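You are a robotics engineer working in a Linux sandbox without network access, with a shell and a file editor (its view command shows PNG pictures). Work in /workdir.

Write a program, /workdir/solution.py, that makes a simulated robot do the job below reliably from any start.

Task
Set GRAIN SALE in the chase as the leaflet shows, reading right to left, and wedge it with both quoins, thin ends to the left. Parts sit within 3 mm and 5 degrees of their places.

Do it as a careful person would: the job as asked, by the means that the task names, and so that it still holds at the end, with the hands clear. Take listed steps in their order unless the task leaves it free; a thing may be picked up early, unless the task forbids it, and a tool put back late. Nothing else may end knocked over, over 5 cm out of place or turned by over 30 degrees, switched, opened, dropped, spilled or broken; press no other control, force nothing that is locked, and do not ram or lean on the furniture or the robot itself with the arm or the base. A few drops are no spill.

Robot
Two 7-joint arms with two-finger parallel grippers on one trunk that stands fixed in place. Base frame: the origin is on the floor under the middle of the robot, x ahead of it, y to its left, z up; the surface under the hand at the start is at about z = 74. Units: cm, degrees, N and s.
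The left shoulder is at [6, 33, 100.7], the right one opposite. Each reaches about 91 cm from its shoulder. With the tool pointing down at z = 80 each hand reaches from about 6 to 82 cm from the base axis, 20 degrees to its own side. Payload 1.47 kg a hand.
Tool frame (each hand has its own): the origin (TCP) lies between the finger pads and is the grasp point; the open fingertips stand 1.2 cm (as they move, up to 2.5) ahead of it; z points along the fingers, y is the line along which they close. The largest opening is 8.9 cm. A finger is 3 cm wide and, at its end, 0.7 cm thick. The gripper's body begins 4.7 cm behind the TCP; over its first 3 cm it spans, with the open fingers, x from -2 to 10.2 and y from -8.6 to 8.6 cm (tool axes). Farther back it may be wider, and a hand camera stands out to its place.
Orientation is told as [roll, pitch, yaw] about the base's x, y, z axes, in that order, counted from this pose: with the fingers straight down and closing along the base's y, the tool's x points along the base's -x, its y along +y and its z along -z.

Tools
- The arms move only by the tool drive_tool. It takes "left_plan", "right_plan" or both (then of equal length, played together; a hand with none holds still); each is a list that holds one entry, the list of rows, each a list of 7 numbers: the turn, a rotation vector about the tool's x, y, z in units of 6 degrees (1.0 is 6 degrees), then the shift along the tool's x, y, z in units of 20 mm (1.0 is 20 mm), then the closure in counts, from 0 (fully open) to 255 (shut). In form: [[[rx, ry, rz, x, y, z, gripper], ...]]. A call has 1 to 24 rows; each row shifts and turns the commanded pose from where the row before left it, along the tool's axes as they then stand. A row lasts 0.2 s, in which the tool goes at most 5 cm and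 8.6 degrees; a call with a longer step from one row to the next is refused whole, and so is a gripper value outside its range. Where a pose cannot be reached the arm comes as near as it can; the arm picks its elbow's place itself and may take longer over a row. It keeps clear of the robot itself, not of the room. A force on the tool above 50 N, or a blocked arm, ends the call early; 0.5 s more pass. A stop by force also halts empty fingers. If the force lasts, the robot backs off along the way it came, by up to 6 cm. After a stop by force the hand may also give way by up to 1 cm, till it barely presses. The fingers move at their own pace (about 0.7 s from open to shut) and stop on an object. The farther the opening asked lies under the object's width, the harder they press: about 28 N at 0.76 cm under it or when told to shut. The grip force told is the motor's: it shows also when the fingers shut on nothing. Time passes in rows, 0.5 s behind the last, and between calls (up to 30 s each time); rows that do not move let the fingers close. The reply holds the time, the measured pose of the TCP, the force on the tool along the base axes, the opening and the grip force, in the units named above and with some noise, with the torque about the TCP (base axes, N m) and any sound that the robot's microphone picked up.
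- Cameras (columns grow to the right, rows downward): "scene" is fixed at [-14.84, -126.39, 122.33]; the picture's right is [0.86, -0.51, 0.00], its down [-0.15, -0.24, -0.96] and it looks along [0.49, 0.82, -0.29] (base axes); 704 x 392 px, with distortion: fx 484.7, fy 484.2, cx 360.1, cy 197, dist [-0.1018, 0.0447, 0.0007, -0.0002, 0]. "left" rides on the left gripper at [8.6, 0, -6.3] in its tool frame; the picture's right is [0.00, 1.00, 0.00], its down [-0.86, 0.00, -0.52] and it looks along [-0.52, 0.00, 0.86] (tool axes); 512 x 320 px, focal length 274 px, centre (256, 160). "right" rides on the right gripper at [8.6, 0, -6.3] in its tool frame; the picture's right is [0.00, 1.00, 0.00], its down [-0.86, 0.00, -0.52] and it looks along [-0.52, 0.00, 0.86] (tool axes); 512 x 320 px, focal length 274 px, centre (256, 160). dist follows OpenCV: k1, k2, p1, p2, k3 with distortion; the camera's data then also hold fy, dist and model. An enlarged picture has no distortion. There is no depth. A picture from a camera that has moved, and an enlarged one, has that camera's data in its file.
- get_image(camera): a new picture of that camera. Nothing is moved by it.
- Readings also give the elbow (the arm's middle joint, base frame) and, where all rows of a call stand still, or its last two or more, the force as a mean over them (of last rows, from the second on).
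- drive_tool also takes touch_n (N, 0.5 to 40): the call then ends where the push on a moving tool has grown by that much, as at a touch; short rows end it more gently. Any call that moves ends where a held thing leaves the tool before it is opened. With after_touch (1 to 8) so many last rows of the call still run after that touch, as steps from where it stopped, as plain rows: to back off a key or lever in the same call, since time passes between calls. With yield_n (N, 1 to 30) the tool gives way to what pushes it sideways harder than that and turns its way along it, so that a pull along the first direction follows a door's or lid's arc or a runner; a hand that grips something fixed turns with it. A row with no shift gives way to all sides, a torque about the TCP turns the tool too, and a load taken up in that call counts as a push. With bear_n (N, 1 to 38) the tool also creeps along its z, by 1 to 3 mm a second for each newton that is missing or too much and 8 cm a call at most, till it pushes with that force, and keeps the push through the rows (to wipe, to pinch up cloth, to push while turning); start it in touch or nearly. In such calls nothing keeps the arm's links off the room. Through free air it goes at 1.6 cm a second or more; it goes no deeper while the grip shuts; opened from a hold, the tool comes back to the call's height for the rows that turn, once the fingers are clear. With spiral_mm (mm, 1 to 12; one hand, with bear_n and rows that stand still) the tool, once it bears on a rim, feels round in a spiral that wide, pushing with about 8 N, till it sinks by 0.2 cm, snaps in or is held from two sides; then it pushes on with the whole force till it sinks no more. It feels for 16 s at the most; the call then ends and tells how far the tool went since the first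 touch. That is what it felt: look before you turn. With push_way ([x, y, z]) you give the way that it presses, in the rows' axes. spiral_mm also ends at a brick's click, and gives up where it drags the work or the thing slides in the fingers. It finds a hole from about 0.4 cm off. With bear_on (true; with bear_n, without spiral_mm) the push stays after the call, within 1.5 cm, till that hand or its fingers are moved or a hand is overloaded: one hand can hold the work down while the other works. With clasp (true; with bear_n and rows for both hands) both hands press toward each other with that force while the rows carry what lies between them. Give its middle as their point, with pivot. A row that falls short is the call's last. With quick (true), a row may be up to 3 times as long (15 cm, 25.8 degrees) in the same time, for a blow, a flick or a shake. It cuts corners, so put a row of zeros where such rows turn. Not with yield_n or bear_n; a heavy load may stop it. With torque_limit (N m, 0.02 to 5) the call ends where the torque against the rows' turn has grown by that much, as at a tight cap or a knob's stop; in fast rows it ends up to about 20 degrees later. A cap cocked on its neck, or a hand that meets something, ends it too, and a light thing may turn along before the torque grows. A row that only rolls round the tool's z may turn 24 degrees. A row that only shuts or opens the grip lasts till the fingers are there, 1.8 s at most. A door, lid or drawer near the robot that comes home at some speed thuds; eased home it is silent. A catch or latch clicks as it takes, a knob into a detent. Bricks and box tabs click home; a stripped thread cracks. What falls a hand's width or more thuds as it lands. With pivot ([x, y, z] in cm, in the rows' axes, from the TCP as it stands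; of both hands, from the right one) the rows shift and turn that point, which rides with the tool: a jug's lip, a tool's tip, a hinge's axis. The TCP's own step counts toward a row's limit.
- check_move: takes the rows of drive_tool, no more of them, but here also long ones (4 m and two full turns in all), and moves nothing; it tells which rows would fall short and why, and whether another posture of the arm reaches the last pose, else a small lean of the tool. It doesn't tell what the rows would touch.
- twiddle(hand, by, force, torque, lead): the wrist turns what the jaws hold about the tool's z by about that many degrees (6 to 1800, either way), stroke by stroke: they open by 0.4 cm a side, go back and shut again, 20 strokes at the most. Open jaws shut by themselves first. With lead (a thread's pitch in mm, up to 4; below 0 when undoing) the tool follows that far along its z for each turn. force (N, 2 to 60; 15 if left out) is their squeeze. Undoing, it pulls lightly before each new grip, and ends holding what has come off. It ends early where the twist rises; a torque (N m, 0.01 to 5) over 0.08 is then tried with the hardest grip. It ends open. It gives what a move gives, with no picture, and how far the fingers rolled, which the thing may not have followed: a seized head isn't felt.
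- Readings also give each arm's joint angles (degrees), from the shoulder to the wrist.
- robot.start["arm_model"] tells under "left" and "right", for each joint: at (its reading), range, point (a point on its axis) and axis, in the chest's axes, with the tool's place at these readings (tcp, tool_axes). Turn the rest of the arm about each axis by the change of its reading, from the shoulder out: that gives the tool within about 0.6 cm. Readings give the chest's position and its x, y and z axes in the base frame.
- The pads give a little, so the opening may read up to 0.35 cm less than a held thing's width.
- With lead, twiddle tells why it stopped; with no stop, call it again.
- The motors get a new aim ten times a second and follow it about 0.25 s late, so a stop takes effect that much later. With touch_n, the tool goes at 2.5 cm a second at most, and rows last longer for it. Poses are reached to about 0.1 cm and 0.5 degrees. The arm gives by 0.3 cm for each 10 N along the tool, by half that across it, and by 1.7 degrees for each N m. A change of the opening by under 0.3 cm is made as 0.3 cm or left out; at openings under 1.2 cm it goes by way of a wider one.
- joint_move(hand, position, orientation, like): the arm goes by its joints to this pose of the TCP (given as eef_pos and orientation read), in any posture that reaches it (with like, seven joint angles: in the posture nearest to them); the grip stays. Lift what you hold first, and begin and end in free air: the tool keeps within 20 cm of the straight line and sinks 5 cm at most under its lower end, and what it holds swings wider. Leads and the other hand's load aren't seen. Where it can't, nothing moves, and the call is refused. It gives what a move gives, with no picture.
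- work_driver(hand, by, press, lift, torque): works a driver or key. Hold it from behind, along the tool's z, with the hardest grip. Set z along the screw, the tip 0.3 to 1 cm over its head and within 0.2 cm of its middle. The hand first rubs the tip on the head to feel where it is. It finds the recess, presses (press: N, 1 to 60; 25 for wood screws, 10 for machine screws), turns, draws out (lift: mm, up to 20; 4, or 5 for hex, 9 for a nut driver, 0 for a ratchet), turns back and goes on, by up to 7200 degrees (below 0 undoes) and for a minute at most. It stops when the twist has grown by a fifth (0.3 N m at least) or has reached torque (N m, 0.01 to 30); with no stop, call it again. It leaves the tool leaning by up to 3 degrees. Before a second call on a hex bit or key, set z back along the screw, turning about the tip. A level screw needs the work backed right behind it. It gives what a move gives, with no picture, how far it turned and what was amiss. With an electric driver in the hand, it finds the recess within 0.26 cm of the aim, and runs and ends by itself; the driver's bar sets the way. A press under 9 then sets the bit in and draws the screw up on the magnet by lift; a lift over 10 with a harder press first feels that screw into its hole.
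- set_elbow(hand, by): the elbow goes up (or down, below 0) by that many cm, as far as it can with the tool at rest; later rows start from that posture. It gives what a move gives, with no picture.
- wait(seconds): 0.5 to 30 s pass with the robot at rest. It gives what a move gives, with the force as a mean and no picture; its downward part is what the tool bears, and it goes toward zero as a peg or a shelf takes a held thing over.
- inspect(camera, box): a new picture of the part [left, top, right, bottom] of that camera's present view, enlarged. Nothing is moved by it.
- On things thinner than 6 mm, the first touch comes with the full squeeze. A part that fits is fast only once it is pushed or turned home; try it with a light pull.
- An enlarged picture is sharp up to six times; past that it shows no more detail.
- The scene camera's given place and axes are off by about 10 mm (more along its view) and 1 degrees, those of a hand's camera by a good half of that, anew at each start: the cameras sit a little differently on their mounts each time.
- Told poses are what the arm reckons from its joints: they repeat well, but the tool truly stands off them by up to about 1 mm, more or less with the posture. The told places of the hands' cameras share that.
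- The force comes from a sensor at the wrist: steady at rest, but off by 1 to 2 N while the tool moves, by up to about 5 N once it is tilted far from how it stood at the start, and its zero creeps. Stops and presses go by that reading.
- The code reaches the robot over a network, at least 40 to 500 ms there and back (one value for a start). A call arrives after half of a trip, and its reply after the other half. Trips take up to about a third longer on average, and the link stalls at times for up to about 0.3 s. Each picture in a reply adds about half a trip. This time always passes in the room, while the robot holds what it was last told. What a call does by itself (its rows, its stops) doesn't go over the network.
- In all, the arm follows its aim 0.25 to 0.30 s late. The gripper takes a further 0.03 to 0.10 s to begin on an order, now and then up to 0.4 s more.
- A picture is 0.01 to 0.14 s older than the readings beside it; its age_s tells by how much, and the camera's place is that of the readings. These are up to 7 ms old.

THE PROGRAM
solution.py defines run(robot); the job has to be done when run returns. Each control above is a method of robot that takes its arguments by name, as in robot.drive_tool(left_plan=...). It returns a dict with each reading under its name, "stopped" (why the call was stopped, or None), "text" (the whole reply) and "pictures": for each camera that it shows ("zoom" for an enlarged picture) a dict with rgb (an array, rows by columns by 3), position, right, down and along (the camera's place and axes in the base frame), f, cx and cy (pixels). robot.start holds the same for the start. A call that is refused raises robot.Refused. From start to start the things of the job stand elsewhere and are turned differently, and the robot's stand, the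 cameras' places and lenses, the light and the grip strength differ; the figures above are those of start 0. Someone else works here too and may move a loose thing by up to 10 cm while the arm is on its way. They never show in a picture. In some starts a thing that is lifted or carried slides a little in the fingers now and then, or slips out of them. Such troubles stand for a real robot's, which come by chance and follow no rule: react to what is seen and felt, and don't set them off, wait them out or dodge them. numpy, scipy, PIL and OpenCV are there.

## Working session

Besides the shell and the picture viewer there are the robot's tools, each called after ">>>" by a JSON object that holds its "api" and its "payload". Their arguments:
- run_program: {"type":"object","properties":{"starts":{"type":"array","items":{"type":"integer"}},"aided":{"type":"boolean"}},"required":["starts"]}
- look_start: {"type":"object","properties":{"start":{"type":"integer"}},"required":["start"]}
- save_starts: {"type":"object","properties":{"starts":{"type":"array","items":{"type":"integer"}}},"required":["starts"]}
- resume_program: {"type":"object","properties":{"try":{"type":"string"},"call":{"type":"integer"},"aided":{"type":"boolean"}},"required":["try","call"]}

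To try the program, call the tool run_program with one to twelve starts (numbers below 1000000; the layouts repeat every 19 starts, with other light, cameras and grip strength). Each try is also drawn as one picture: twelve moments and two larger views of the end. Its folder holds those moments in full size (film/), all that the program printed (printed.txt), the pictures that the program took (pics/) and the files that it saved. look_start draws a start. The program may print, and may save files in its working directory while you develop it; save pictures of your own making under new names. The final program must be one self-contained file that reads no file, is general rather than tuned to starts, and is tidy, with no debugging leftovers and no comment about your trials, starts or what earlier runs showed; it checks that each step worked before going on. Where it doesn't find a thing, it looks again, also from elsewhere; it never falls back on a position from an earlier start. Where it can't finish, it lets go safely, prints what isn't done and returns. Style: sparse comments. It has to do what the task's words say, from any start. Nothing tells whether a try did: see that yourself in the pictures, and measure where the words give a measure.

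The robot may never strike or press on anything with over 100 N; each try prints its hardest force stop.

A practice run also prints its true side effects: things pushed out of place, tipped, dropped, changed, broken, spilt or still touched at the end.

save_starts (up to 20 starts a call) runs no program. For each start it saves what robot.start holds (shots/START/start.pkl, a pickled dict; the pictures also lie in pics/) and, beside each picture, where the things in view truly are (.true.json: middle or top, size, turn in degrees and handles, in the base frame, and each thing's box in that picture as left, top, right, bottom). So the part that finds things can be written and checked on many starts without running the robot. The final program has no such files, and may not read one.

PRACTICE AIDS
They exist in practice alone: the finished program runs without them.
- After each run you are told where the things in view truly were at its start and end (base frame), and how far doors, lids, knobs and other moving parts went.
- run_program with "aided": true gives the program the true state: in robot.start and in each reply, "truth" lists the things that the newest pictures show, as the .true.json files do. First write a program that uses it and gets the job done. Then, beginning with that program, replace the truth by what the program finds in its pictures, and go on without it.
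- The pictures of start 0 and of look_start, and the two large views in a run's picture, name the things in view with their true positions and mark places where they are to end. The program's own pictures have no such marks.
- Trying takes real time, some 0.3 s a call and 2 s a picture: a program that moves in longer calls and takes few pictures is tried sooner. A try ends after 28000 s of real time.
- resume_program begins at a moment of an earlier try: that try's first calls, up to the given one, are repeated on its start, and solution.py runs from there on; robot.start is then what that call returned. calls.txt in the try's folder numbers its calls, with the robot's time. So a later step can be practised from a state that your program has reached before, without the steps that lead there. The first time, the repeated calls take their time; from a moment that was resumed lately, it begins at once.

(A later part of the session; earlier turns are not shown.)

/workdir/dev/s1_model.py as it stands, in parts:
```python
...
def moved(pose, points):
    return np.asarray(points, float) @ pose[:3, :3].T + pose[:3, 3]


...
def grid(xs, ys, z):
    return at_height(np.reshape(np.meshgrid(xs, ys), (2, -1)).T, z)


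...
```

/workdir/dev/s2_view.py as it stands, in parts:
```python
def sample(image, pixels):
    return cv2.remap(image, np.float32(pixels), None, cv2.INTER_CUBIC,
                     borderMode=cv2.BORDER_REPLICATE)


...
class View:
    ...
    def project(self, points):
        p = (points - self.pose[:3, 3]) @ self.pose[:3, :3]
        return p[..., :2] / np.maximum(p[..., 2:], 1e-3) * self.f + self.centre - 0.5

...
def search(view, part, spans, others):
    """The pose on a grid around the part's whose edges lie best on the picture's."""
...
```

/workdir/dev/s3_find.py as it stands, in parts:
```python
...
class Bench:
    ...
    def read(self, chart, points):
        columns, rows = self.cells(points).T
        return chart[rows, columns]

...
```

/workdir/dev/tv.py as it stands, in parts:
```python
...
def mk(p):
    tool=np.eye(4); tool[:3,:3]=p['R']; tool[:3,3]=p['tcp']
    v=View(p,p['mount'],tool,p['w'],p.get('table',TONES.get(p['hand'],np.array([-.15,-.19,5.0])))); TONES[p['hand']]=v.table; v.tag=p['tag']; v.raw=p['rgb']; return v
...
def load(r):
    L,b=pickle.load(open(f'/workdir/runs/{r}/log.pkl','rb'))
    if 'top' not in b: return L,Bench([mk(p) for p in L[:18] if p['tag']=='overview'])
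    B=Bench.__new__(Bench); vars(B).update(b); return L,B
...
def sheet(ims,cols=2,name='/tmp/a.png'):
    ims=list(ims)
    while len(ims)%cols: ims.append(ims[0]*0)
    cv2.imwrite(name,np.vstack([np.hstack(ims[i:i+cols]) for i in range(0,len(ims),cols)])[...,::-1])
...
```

>>> {"api": "run_program", "payload": {"starts": [0,2,14]}}

```text
start 0: the program ran to its end; ended at 1054 s after 569 calls; force stops 0; side effects: none; picture: runs/011_start0/film.png
truly, at the start (base frame, cm): steel chase middle [48.9, -8.6, 75.0], turned -87.0 degrees; long furniture stick middle [57.0, -31.5, 74.8], turned -77.0 degrees; short furniture stick middle [61.2, 12.7, 74.8], turned -175.0 degrees; brass rule middle [44.3, -38.2, 75.2], turned 169.0 degrees; wooden g letter middle [43.0, 9.5, 75.2], turned -87.0 degrees; wooden r letter middle [36.2, 20.2, 75.2], turned 102.0 degrees; wooden a letter middle [64.9, 25.2, 75.2], turned -138.0 degrees; wooden i letter middle [48.7, 25.6, 75.2], turned 112.0 degrees; wooden n letter middle [52.2, 7.1, 75.2], turned -90.0 degrees; blank quad middle [39.9, -46.9, 74.8], turned 21.0 degrees; wooden s letter middle [33.3, -9.7, 75.2], turned -131.0 degrees; wooden a letter middle [59.9, 33.6, 75.2], turned 155.0 degrees; wooden l letter middle [31.3, 4.8, 75.2], turned 1.0 degrees; wooden e letter middle [40.4, 32.2, 75.2], turned -155.0 degrees; blank quad middle [72.5, -34.1, 74.8], turned -95.0 degrees; tapered foot stick middle [42.2, -25.1, 74.8], turned -167.0 degrees
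truly, at the end (base frame, cm): steel chase middle [48.9, -8.6, 75.0], turned -87.0 degrees; long furniture stick middle [56.2, -8.2, 75.5], turned -87.0 degrees; short furniture stick middle [49.5, -0.7, 75.5], turned 93.0 degrees; brass rule middle [50.0, -9.4, 75.9], turned -87.0 degrees; wooden g letter middle [53.3, -15.3, 75.9], turned -87.0 degrees; wooden r letter middle [53.1, -12.0, 75.9], turned -87.0 degrees; wooden a letter middle [52.9, -8.6, 75.9], turned -87.0 degrees; wooden i letter middle [52.7, -6.0, 75.9], turned 93.0 degrees; wooden n letter middle [52.5, -3.3, 75.9], turned -87.0 degrees; blank quad middle [46.7, -2.6, 75.5], turned 93.0 degrees; wooden s letter middle [47.4, -14.0, 75.9], turned -87.0 degrees; wooden a letter middle [47.2, -10.7, 75.9], turned -87.0 degrees; wooden l letter middle [47.0, -7.6, 75.9], turned -87.0 degrees; wooden e letter middle [46.8, -4.9, 75.9], turned -87.0 degrees; blank quad middle [47.5, -16.4, 75.5], turned -87.0 degrees; tapered foot stick middle [43.4, -8.9, 75.5], turned -87.0 degrees
The forme is set and wedged.
17 placed 0 retries

start 2: the program ran to its end; ended at 1316 s after 654 calls; force stops 0; side effects: none; picture: runs/011_start2/film.png
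truly, at the start (base frame, cm): steel chase middle [45.2, 10.9, 75.0], turned -44.0 degrees; long furniture stick middle [65.0, -17.5, 74.8], turned -84.0 degrees; short furniture stick middle [62.9, 53.0, 74.8], turned -14.0 degrees; brass rule middle [60.6, -15.7, 75.2], turned 94.0 degrees; wooden g letter middle [66.9, 33.3, 75.2], turned -91.0 degrees; wooden r letter middle [46.6, 48.0, 75.2], turned -28.0 degrees; wooden a letter middle [50.5, 39.0, 75.2], turned -83.0 degrees; wooden i letter middle [64.1, 18.6, 75.2], turned 32.0 degrees; wooden n letter middle [74.7, 39.5, 75.2], turned 96.0 degrees; blank quad middle [43.4, -20.7, 74.8], turned -134.0 degrees; wooden s letter middle [42.0, 38.8, 75.2], turned 136.0 degrees; wooden a letter middle [52.7, 31.4, 75.2], turned -20.0 degrees; wooden l letter middle [34.3, 35.5, 75.2], turned -140.0 degrees; wooden e letter middle [64.1, 11.1, 75.2], turned -104.0 degrees; blank quad middle [56.4, -37.8, 74.8], turned 146.0 degrees; tapered foot stick middle [51.9, -13.9, 74.8], turned 71.0 degrees
truly, at the end (base frame, cm): steel chase middle [45.2, 10.9, 75.0], turned -44.0 degrees; long furniture stick middle [50.3, 16.1, 75.5], turned -44.0 degrees; short furniture stick middle [40.3, 17.2, 75.5], turned -44.0 degrees; brass rule middle [46.5, 11.1, 75.9], turned 136.0 degrees; wooden g letter middle [52.9, 8.9, 75.9], turned -44.0 degrees; wooden r letter middle [50.5, 11.2, 75.9], turned -44.0 degrees; wooden a letter middle [45.3, 8.2, 75.9], turned -44.0 degrees; wooden i letter middle [46.2, 15.4, 75.9], turned 136.0 degrees; wooden n letter middle [44.3, 17.3, 75.9], turned -44.0 degrees; blank quad middle [39.5, 13.9, 75.5], turned -44.0 degrees; wooden s letter middle [47.7, 5.9, 75.9], turned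 -44.0 degrees; wooden a letter middle [48.1, 13.6, 75.9], turned -44.0 degrees; wooden l letter middle [43.1, 10.4, 75.9], turned -44.0 degrees; wooden e letter middle [41.1, 12.3, 75.9], turned -44.0 degrees; blank quad middle [49.4, 4.2, 75.5], turned 136.0 degrees; tapered foot stick middle [41.3, 7.0, 75.5], turned -44.0 degrees
The forme is set and wedged.
17 placed 2 retries

start 14: the program ran to its end; ended at 1160 s after 617 calls; force stops 0; side effects: none; picture: runs/011_start14/film.png
truly, at the start (base frame, cm): steel chase middle [48.8, 2.0, 75.0], turned -90.0 degrees; long furniture stick middle [61.1, -16.3, 74.8], turned 91.0 degrees; short furniture stick middle [48.9, 40.0, 74.8], turned 25.0 degrees; brass rule middle [53.6, -19.3, 75.2], turned -120.0 degrees; wooden g letter middle [54.3, 20.6, 75.2], turned 159.0 degrees; wooden r letter middle [33.3, 40.0, 75.2], turned 53.0 degrees; wooden a letter middle [33.5, -7.4, 75.2], turned 176.0 degrees; wooden i letter middle [30.7, 9.6, 75.2], turned 126.0 degrees; wooden n letter middle [41.5, 45.3, 75.2], turned -12.0 degrees; blank quad middle [35.9, 3.3, 74.8], turned 0.0 degrees; wooden s letter middle [60.2, 44.7, 75.2], turned 86.0 degrees; wooden a letter middle [35.5, 33.6, 75.2], turned 96.0 degrees; wooden l letter middle [30.9, 20.3, 75.2], turned -29.0 degrees; wooden e letter middle [49.6, 28.4, 75.2], turned 122.0 degrees; blank quad middle [30.6, 0.5, 74.8], turned 85.0 degrees; tapered foot stick middle [37.7, -24.7, 74.8], turned -44.0 degrees
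truly, at the end (base frame, cm): steel chase middle [48.8, 2.0, 75.0], turned -90.0 degrees; long furniture stick middle [56.1, 2.0, 75.5], turned 90.0 degrees; short furniture stick middle [49.9, 9.9, 75.5], turned -90.0 degrees; brass rule middle [49.9, 1.2, 75.9], turned -90.0 degrees; wooden g letter middle [52.8, -5.0, 75.9], turned -90.0 degrees; wooden r letter middle [52.8, -1.6, 75.9], turned -90.0 degrees; wooden a letter middle [52.8, 1.8, 75.9], turned -90.0 degrees; wooden i letter middle [52.8, 4.4, 75.9], turned 90.0 degrees; wooden n letter middle [52.8, 7.1, 75.9], turned -90.0 degrees; blank quad middle [47.0, 8.2, 75.5], turned 90.0 degrees; wooden s letter middle [47.0, -3.2, 75.9], turned -90.0 degrees; wooden a letter middle [47.0, 0.1, 75.9], turned -90.0 degrees; wooden l letter middle [47.0, 3.2, 75.9], turned -90.0 degrees; wooden e letter middle [47.0, 5.9, 75.9], turned -90.0 degrees; blank quad middle [47.0, -5.7, 75.5], turned 90.0 degrees; tapered foot stick middle [43.3, 2.1, 75.5], turned -90.0 degrees
The forme is set and wedged.
17 placed 1 retries
```

```bash
cd /workdir; for r in runs/011_*; do echo == $r; grep -E "RETRY|failed|early|locate|guesses|gauge|relay|hand_over|LOST|NO ROOM|MISSING|final|cpu|take_stock|tune" $r/notes.txt | cut -c1-200; done; cat > dev/st.py <<'E'
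import sys,re,numpy as np,glob
keys=dict(offset=[],touch=[],push=[],wall=[],seen=[],chase=[],spot=[])
for r in sys.argv[1:]:
  for f in glob.glob(f'/workdir/runs/{r}*/notes.txt'):
    for l in open(f):
        w=l.split()
        if len(w)<4: continue
        k=w[2]
        try:
            if k=='offset': keys[k].append(float(w[3]))
            elif k in('touch','push'): keys[k].append(float(w[4]))
            elif k=='wall': keys[k].append(float(w[3]))
            elif k=='seen': keys[k].append(float(re.search(r' (-?\d\.\d\d) \[',l).group(1)))
            elif k=='chase': keys[k].append(float(w[-2]))
            elif k=='spot' and 'MISSING' not in l: keys[k].append(max(map(float,l.split(']')[-1].split())))
        except Exception as e: print(l,e)
for k,v in keys.items():
    v=np.sort(v); print(k,len(v),'low',v[:6].round(2),'med',np.median(v).round(2),'high',v[-6:].round(2))
E
python3 dev/st.py 011
```

```text
== runs/011_start0
  54.7 p12 tune right [48.88 -8.62 74.  ][  0.    0.  -86.6]
  91.7 p18 tune left [48.84 -8.65 74.  ][  0.    0.  -86.6]
  91.7 p18 take_stock 17 wanted [] low ['rule:0.80']
 238.5 p30 early 4 1.74 [1.   0.05 0.  ] [ 0.3  0.  -0.2]
 353.9 p38 early 4 1.70 [1.   0.06 0.  ] [-0.3  0.4  1.8]
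 413.7 p42 early 4 1.36 [1.   0.06 0.  ] [-0.6 -0.3 -0.3]
 579.1 p54 early 4 1.78 [1.   0.06 0.  ] [ 0.  -0.4 -0.4]
 724.4 p66 early 3 1.50 [-0.06  1.    0.  ] [-0.2 -1.2 -0.4]
 736.3 p66 early 4 1.29 [1.   0.06 0.  ] [-0.1  0.  -0.4]
 913.1 p78 early 4 0.92 [1.   0.06 0.  ] [-1.3 -0.7  2.8]
final long stick [-0.07 -0.05  0.13]
final short stick [-0.04  0.03 -0.19]
final N [-0.03 -0.02 -0.02]
final I [-0.05 -0.01  0.04]
final A [-0.07 -0.01  0.1 ]
final R [-0.08 -0.01  0.2 ]
final G [-0.11 -0.01  0.46]
final rule [-0.01  0.19  0.09]
final quad [-0.12 -0.03  0.1 ]
final E [-0.07 -0.02  0.09]
final L [-0.1   0.    0.06]
final A [-0.13 -0.    0.24]
final S [-0.14  0.    0.04]
final quad [-0.03 -0.05  0.26]
final foot stick [-0.09 -0.    0.06]
final red quoin [-0.21  0.08  0.15]
final green quoin [-0.02  0.09  0.75]
== runs/011_start14
  57.7 p12 tune right [48.71  2.07 74.  ][ -0.  -0. -90.]
  95.0 p18 tune left [48.81  1.98 74.  ][ -0.   -0.  -90.1]
  95.0 p18 take_stock 17 wanted [] low []
 327.8 p37 failed settle<jump<travel<go<set_in<bring<advance<work
 327.8 p37 RETRY it slipped out of the fingers
 336.1 p38 take_stock 12 wanted [] low []
 362.9 p48 locate A [43.77 -3.03 75.5 ] [44.   -2.98 74.7 ][  -0.    -0.  -114.9] 0.88 5
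 362.9 p48 guesses [0. 0. 1.]1.57 [0. 0. 1.]1.30 [ 0.  0. -1.]0.66 [ 0.  0. -1.]0.65
 362.9 p48 relay A ('left', array([-25.,   0.,   0.]), np.float64(3.6), array([ 46., -16.]), array([-25.,   0.,   0.]))
 396.8 p49 take_stock 12 wanted [] low []
 424.0 p59 locate A [ 45.94 -16.06  75.5 ] [ 45.99 -16.01  74.  ][  -0.    -0.  -115.8] 0.93 5
 424.0 p59 guesses [0. 0. 1.]1.63 [0. 0. 1.]1.37 [ 0.  0. -1.]0.58 [ 0.  0. -1.]0.57
 523.1 p67 early 4 1.74 [ 1. -0.  0.] [-0.3  0.9  2.8]
 799.5 p87 early 4 2.19 [1. 0. 0.] [ 0.1 -0.4  0.1]
final long stick [-0.05 -0.07  0.13]
final short stick [-0.02 -0.18 -0.21]
final N [ 0.   -0.03  0.14]
final I [-0.02 -0.03 -0.03]
final A [-0.02 -0.03 -0.05]
final R [-0.03 -0.02 -0.08]
final G [-0.01 -0.02  0.39]
final rule [-0.08  0.17 -0.06]
final quad [-0.05 -0.08  0.11]
final E [-0.06 -0.05  0.14]
final L [-0.08 -0.05  0.36]
final A [-0.09 -0.05  0.  ]
final S [-0.11 -0.03 -0.24]
final quad [ 0.01 -0.08 -0.08]
final foot stick [-0.08 -0.05  0.07]
final red quoin [-0.1   0.04 -0.04]
final green quoin [-0.19  0.06 -0.21]
== runs/011_start2
  63.9 p12 tune right [45.18 10.87 74.  ][  0.    0.  -44.3]
 103.0 p18 tune left [45.17 10.89 74.  ][  0.    0.  -44.3]
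 103.0 p18 take_stock 17 wanted [] low []
 252.4 p29 failed settle<jump<travel<go<set_in<bring<advance<work
 252.4 p29 RETRY it slipped out of the fingers
 261.1 p30 take_stock 14 wanted [] low []
 307.1 p40 locate N [74.72 39.63 75.5 ] [74.75 39.61 74.  ][ 0.  0. 95.] 1.08 5
 307.1 p40 guesses [0. 0. 1.]1.91 [0. 0. 1.]1.85 [ 0.  0. -1.]0.49 [ 0.  0. -1.]0.48
 341.6 p44 early 5.00 0.28 [ 0.  0. -1.] [-0.1  0.1  0.5]
 382.9 p46 failed take<bring<advance<work<run<run<<module><_run_code
 382.9 p46 RETRY it is not where it was seen
 397.5 p48 spot MISSING
 401.7 p49 take_stock 14 wanted [] low []
 558.0 p60 early 4 1.46 [0.7  0.72 0.  ] [0.3 0.3 0.2]
1038.2 p92 early 4 0.95 [0.7  0.72 0.  ] [-0.4  0.   2.9]
1112.0 p97 relay red quoin ('right', array([ 89., -18.,  -0.]), np.float64(4.0), array([ 62.  , -16.08]), array([ 89., -18.,  -0.]))
1203.3 p105 relay green quoin ('right', array([95.,  0.,  0.]), np.float64(2.46), array([ 49.95, -34.06]), array([140.,   0.,   0.]))
final long stick [-0.03 -0.08  0.03]
final short stick [ 0.01 -0.14 -0.15]
final N [-0.02 -0.02 -0.03]
final I [-0.06 -0.01 -0.39]
final A [-0.05 -0.01 -0.09]
final R [-0.07 -0.02 -0.14]
final G [-0.11 -0.04  0.17]
final rule [-0.01  0.08 -0.01]
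final quad [-0.07 -0.04 -0.15]
final E [-0.06 -0.01 -0.03]
final L [-0.09  0.01 -0.13]
final A [-0.1  -0.   -0.12]
final S [-0.14 -0.01 -0.14]
final quad [-0.02 -0.04 -0.17]
final foot stick [-0.04 -0.02  0.15]
final red quoin [-0.11  0.12 -0.23]
final green quoin [-0.14  0.22  0.77]
offset 55 low [-0.4 -0.2 -0.1 -0.1 -0.1 -0.1] med 0.0 high [0.1 0.1 0.1 0.1 0.2 0.2]
touch 51 low [-0.69 -0.21 -0.16 -0.1  -0.09 -0.06] med 0.06 high [0.16 0.17 0.18 0.19 0.2  0.21]
push 53 low [0. 0. 0. 0. 0. 0.] med 0.46 high [0.53 0.53 0.53 0.53 0.54 0.79]
wall 29 low [-0.06 -0.04 -0.04 -0.04 -0.04 -0.03] med -0.02 high [0.03 0.03 0.03 0.04 0.06 0.29]
seen 111 low [0.75 0.76 0.76 0.77 0.77 0.77] med 0.9 high [0.98 0.98 0.98 0.98 0.99 0.99]
chase 109 low [0.61 0.63 0.63 0.65 0.66 0.67] med 0.8 high [0.92 0.92 0.93 0.93 0.94 0.94]
spot 57 low [0.09 0.75 0.77 0.82 0.82 0.83] med 0.91 high [0.96 0.96 0.97 0.97 0.98 0.98]
```

View /workdir/runs/011_start2/film.png

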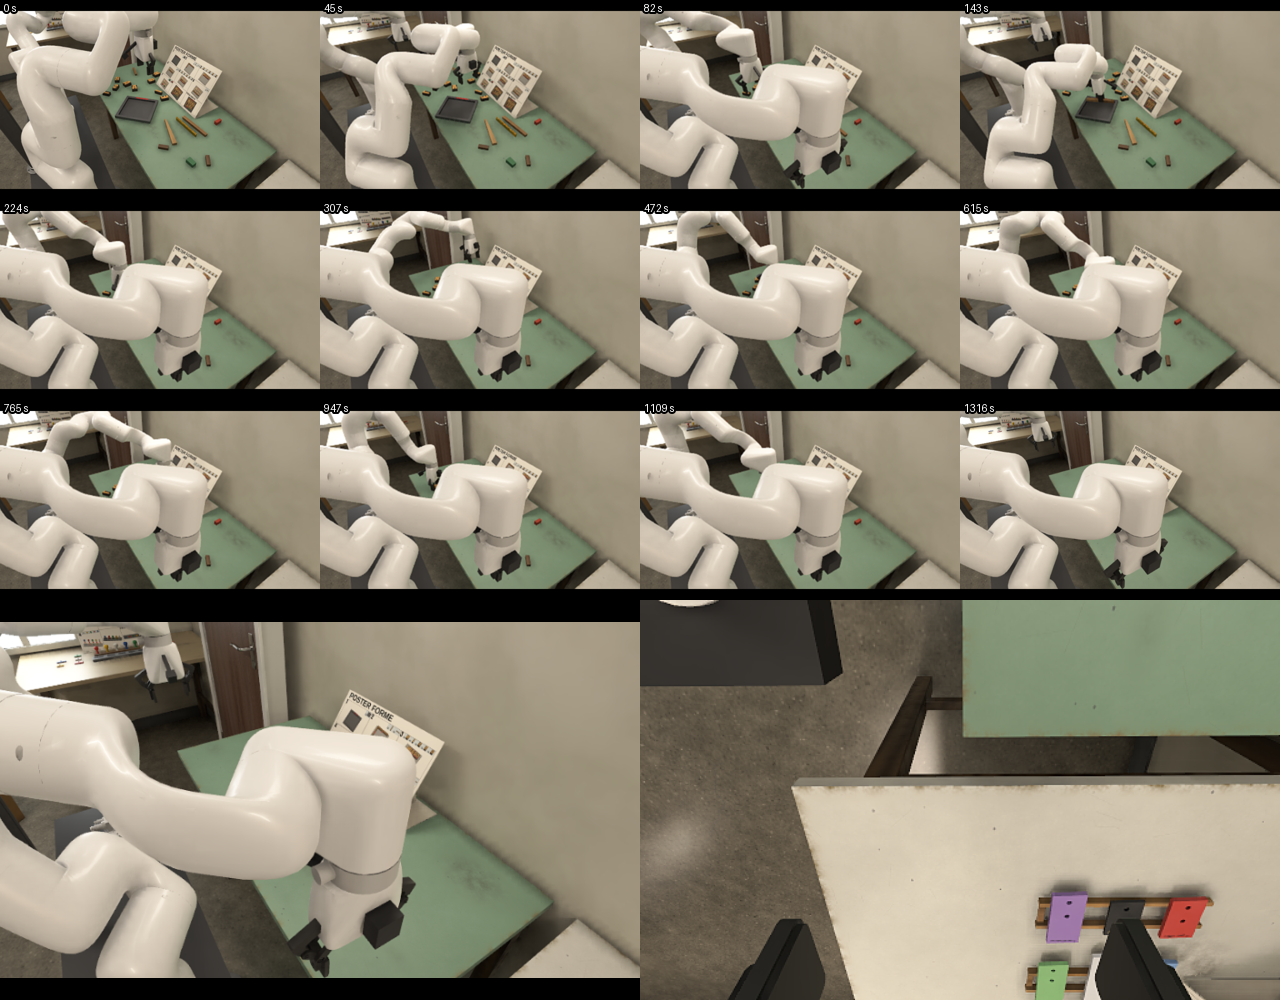

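```bash
cd /workdir; cat > dev/last.py <<'E'
import pickle,sys,glob,numpy as np,cv2
exec(open('/workdir/dev/tv.py').read())
ims=[]
for r in sys.argv[1:]:
  for f in sorted(glob.glob(f'/workdir/runs/{r}*/log.pkl')):
    L,_=pickle.load(open(f,'rb'))
    p=[p for p in L if p['tag']=='review'][-1]; v=mk(p)
    xs=np.arange(-11,11,.055); pts=moved(p['chase'],grid(xs,xs[::-1],2.7))
    im=np.uint8(sample(np.float32(p['rgb']),v.project(pts).reshape(len(xs),len(xs),2)).clip(0,255))
    cv2.putText(im,f.split('/')[-2],(4,14),0,.5,(255,0,255),1); ims.append(im)
sheet(ims,min(len(ims),3 if len(ims)<7 else 4))
E
python3 dev/last.py 011; grep -n -B3 -A12 "not where it was seen" runs/011_start2/notes.txt | cut -c1-160; grep -E "touch True -0.[2-9]|push False|push True 0.7|wall 0.2|offset -0.4" runs/011*/notes.txt
```

```text
43- 375.8 p46 spot I [-0.07  0.02  0.  ][0.  0.  0.4] 0.83
44- 382.9 p46 close_on 5.00 4.07
45- 382.9 p46 failed take<bring<advance<work<run<run<<module><_run_code
46: 382.9 p46 RETRY it is not where it was seen
47- 393.2 p47 chase [-0.01  0.03  0.  ][ 0.   0.  -0.1] 0.91 449
48- 393.2 p47 seen long stick 0.75 [-0.03  0.17  0.87]
49- 393.2 p47 seen short stick 0.98 [ 0.01  0.03 -0.22]
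50- 393.2 p47 seen N 0.93 [-0.02 -0.01 -0.  ]
51- 393.2 p47 plan I [64.13 18.71] left [32.  0.  0.] None
52- 397.5 p48 spot I [ 0.49 -0.35  0.  ][ 0.   0.  -1.3] 0.09
53- 397.5 p48 spot MISSING
54- 401.7 p49 take_stock 14 wanted [] low []
55- 401.7 p49 plan I [59.85 26.91] left [211.   0.   0.] None
56- 408.4 p50 spot I [0.08 0.02 0.  ][ 0.   0.  -0.2] 0.88
57- 415.0 p50 close_on 5.00 4.99
58- 416.6 p51 offset 0.10
runs/011_start0/notes.txt: 727.6 p66 touch True -0.69
runs/011_start0/notes.txt: 973.0 p83 push False 0.00
runs/011_start0/notes.txt:1023.9 p88 push False 0.00
runs/011_start0/notes.txt:1040.1 p89 push False 0.00
runs/011_start14/notes.txt: 625.6 p75 touch True -0.21
runs/011_start14/notes.txt:1084.9 p108 push False 0.00
runs/011_start14/notes.txt:1142.3 p113 push False 0.00
runs/011_start2/notes.txt: 660.5 p67 offset -0.40
runs/011_start2/notes.txt: 977.9 p88 push True 0.79
runs/011_start2/notes.txt:1016.7 p92 wall 0.29
runs/011_start2/notes.txt:1197.1 p104 push False 0.00
runs/011_start2/notes.txt:1282.6 p112 push False 0.00
runs/011_start2/notes.txt:1299.7 p113 push False 0.00
```

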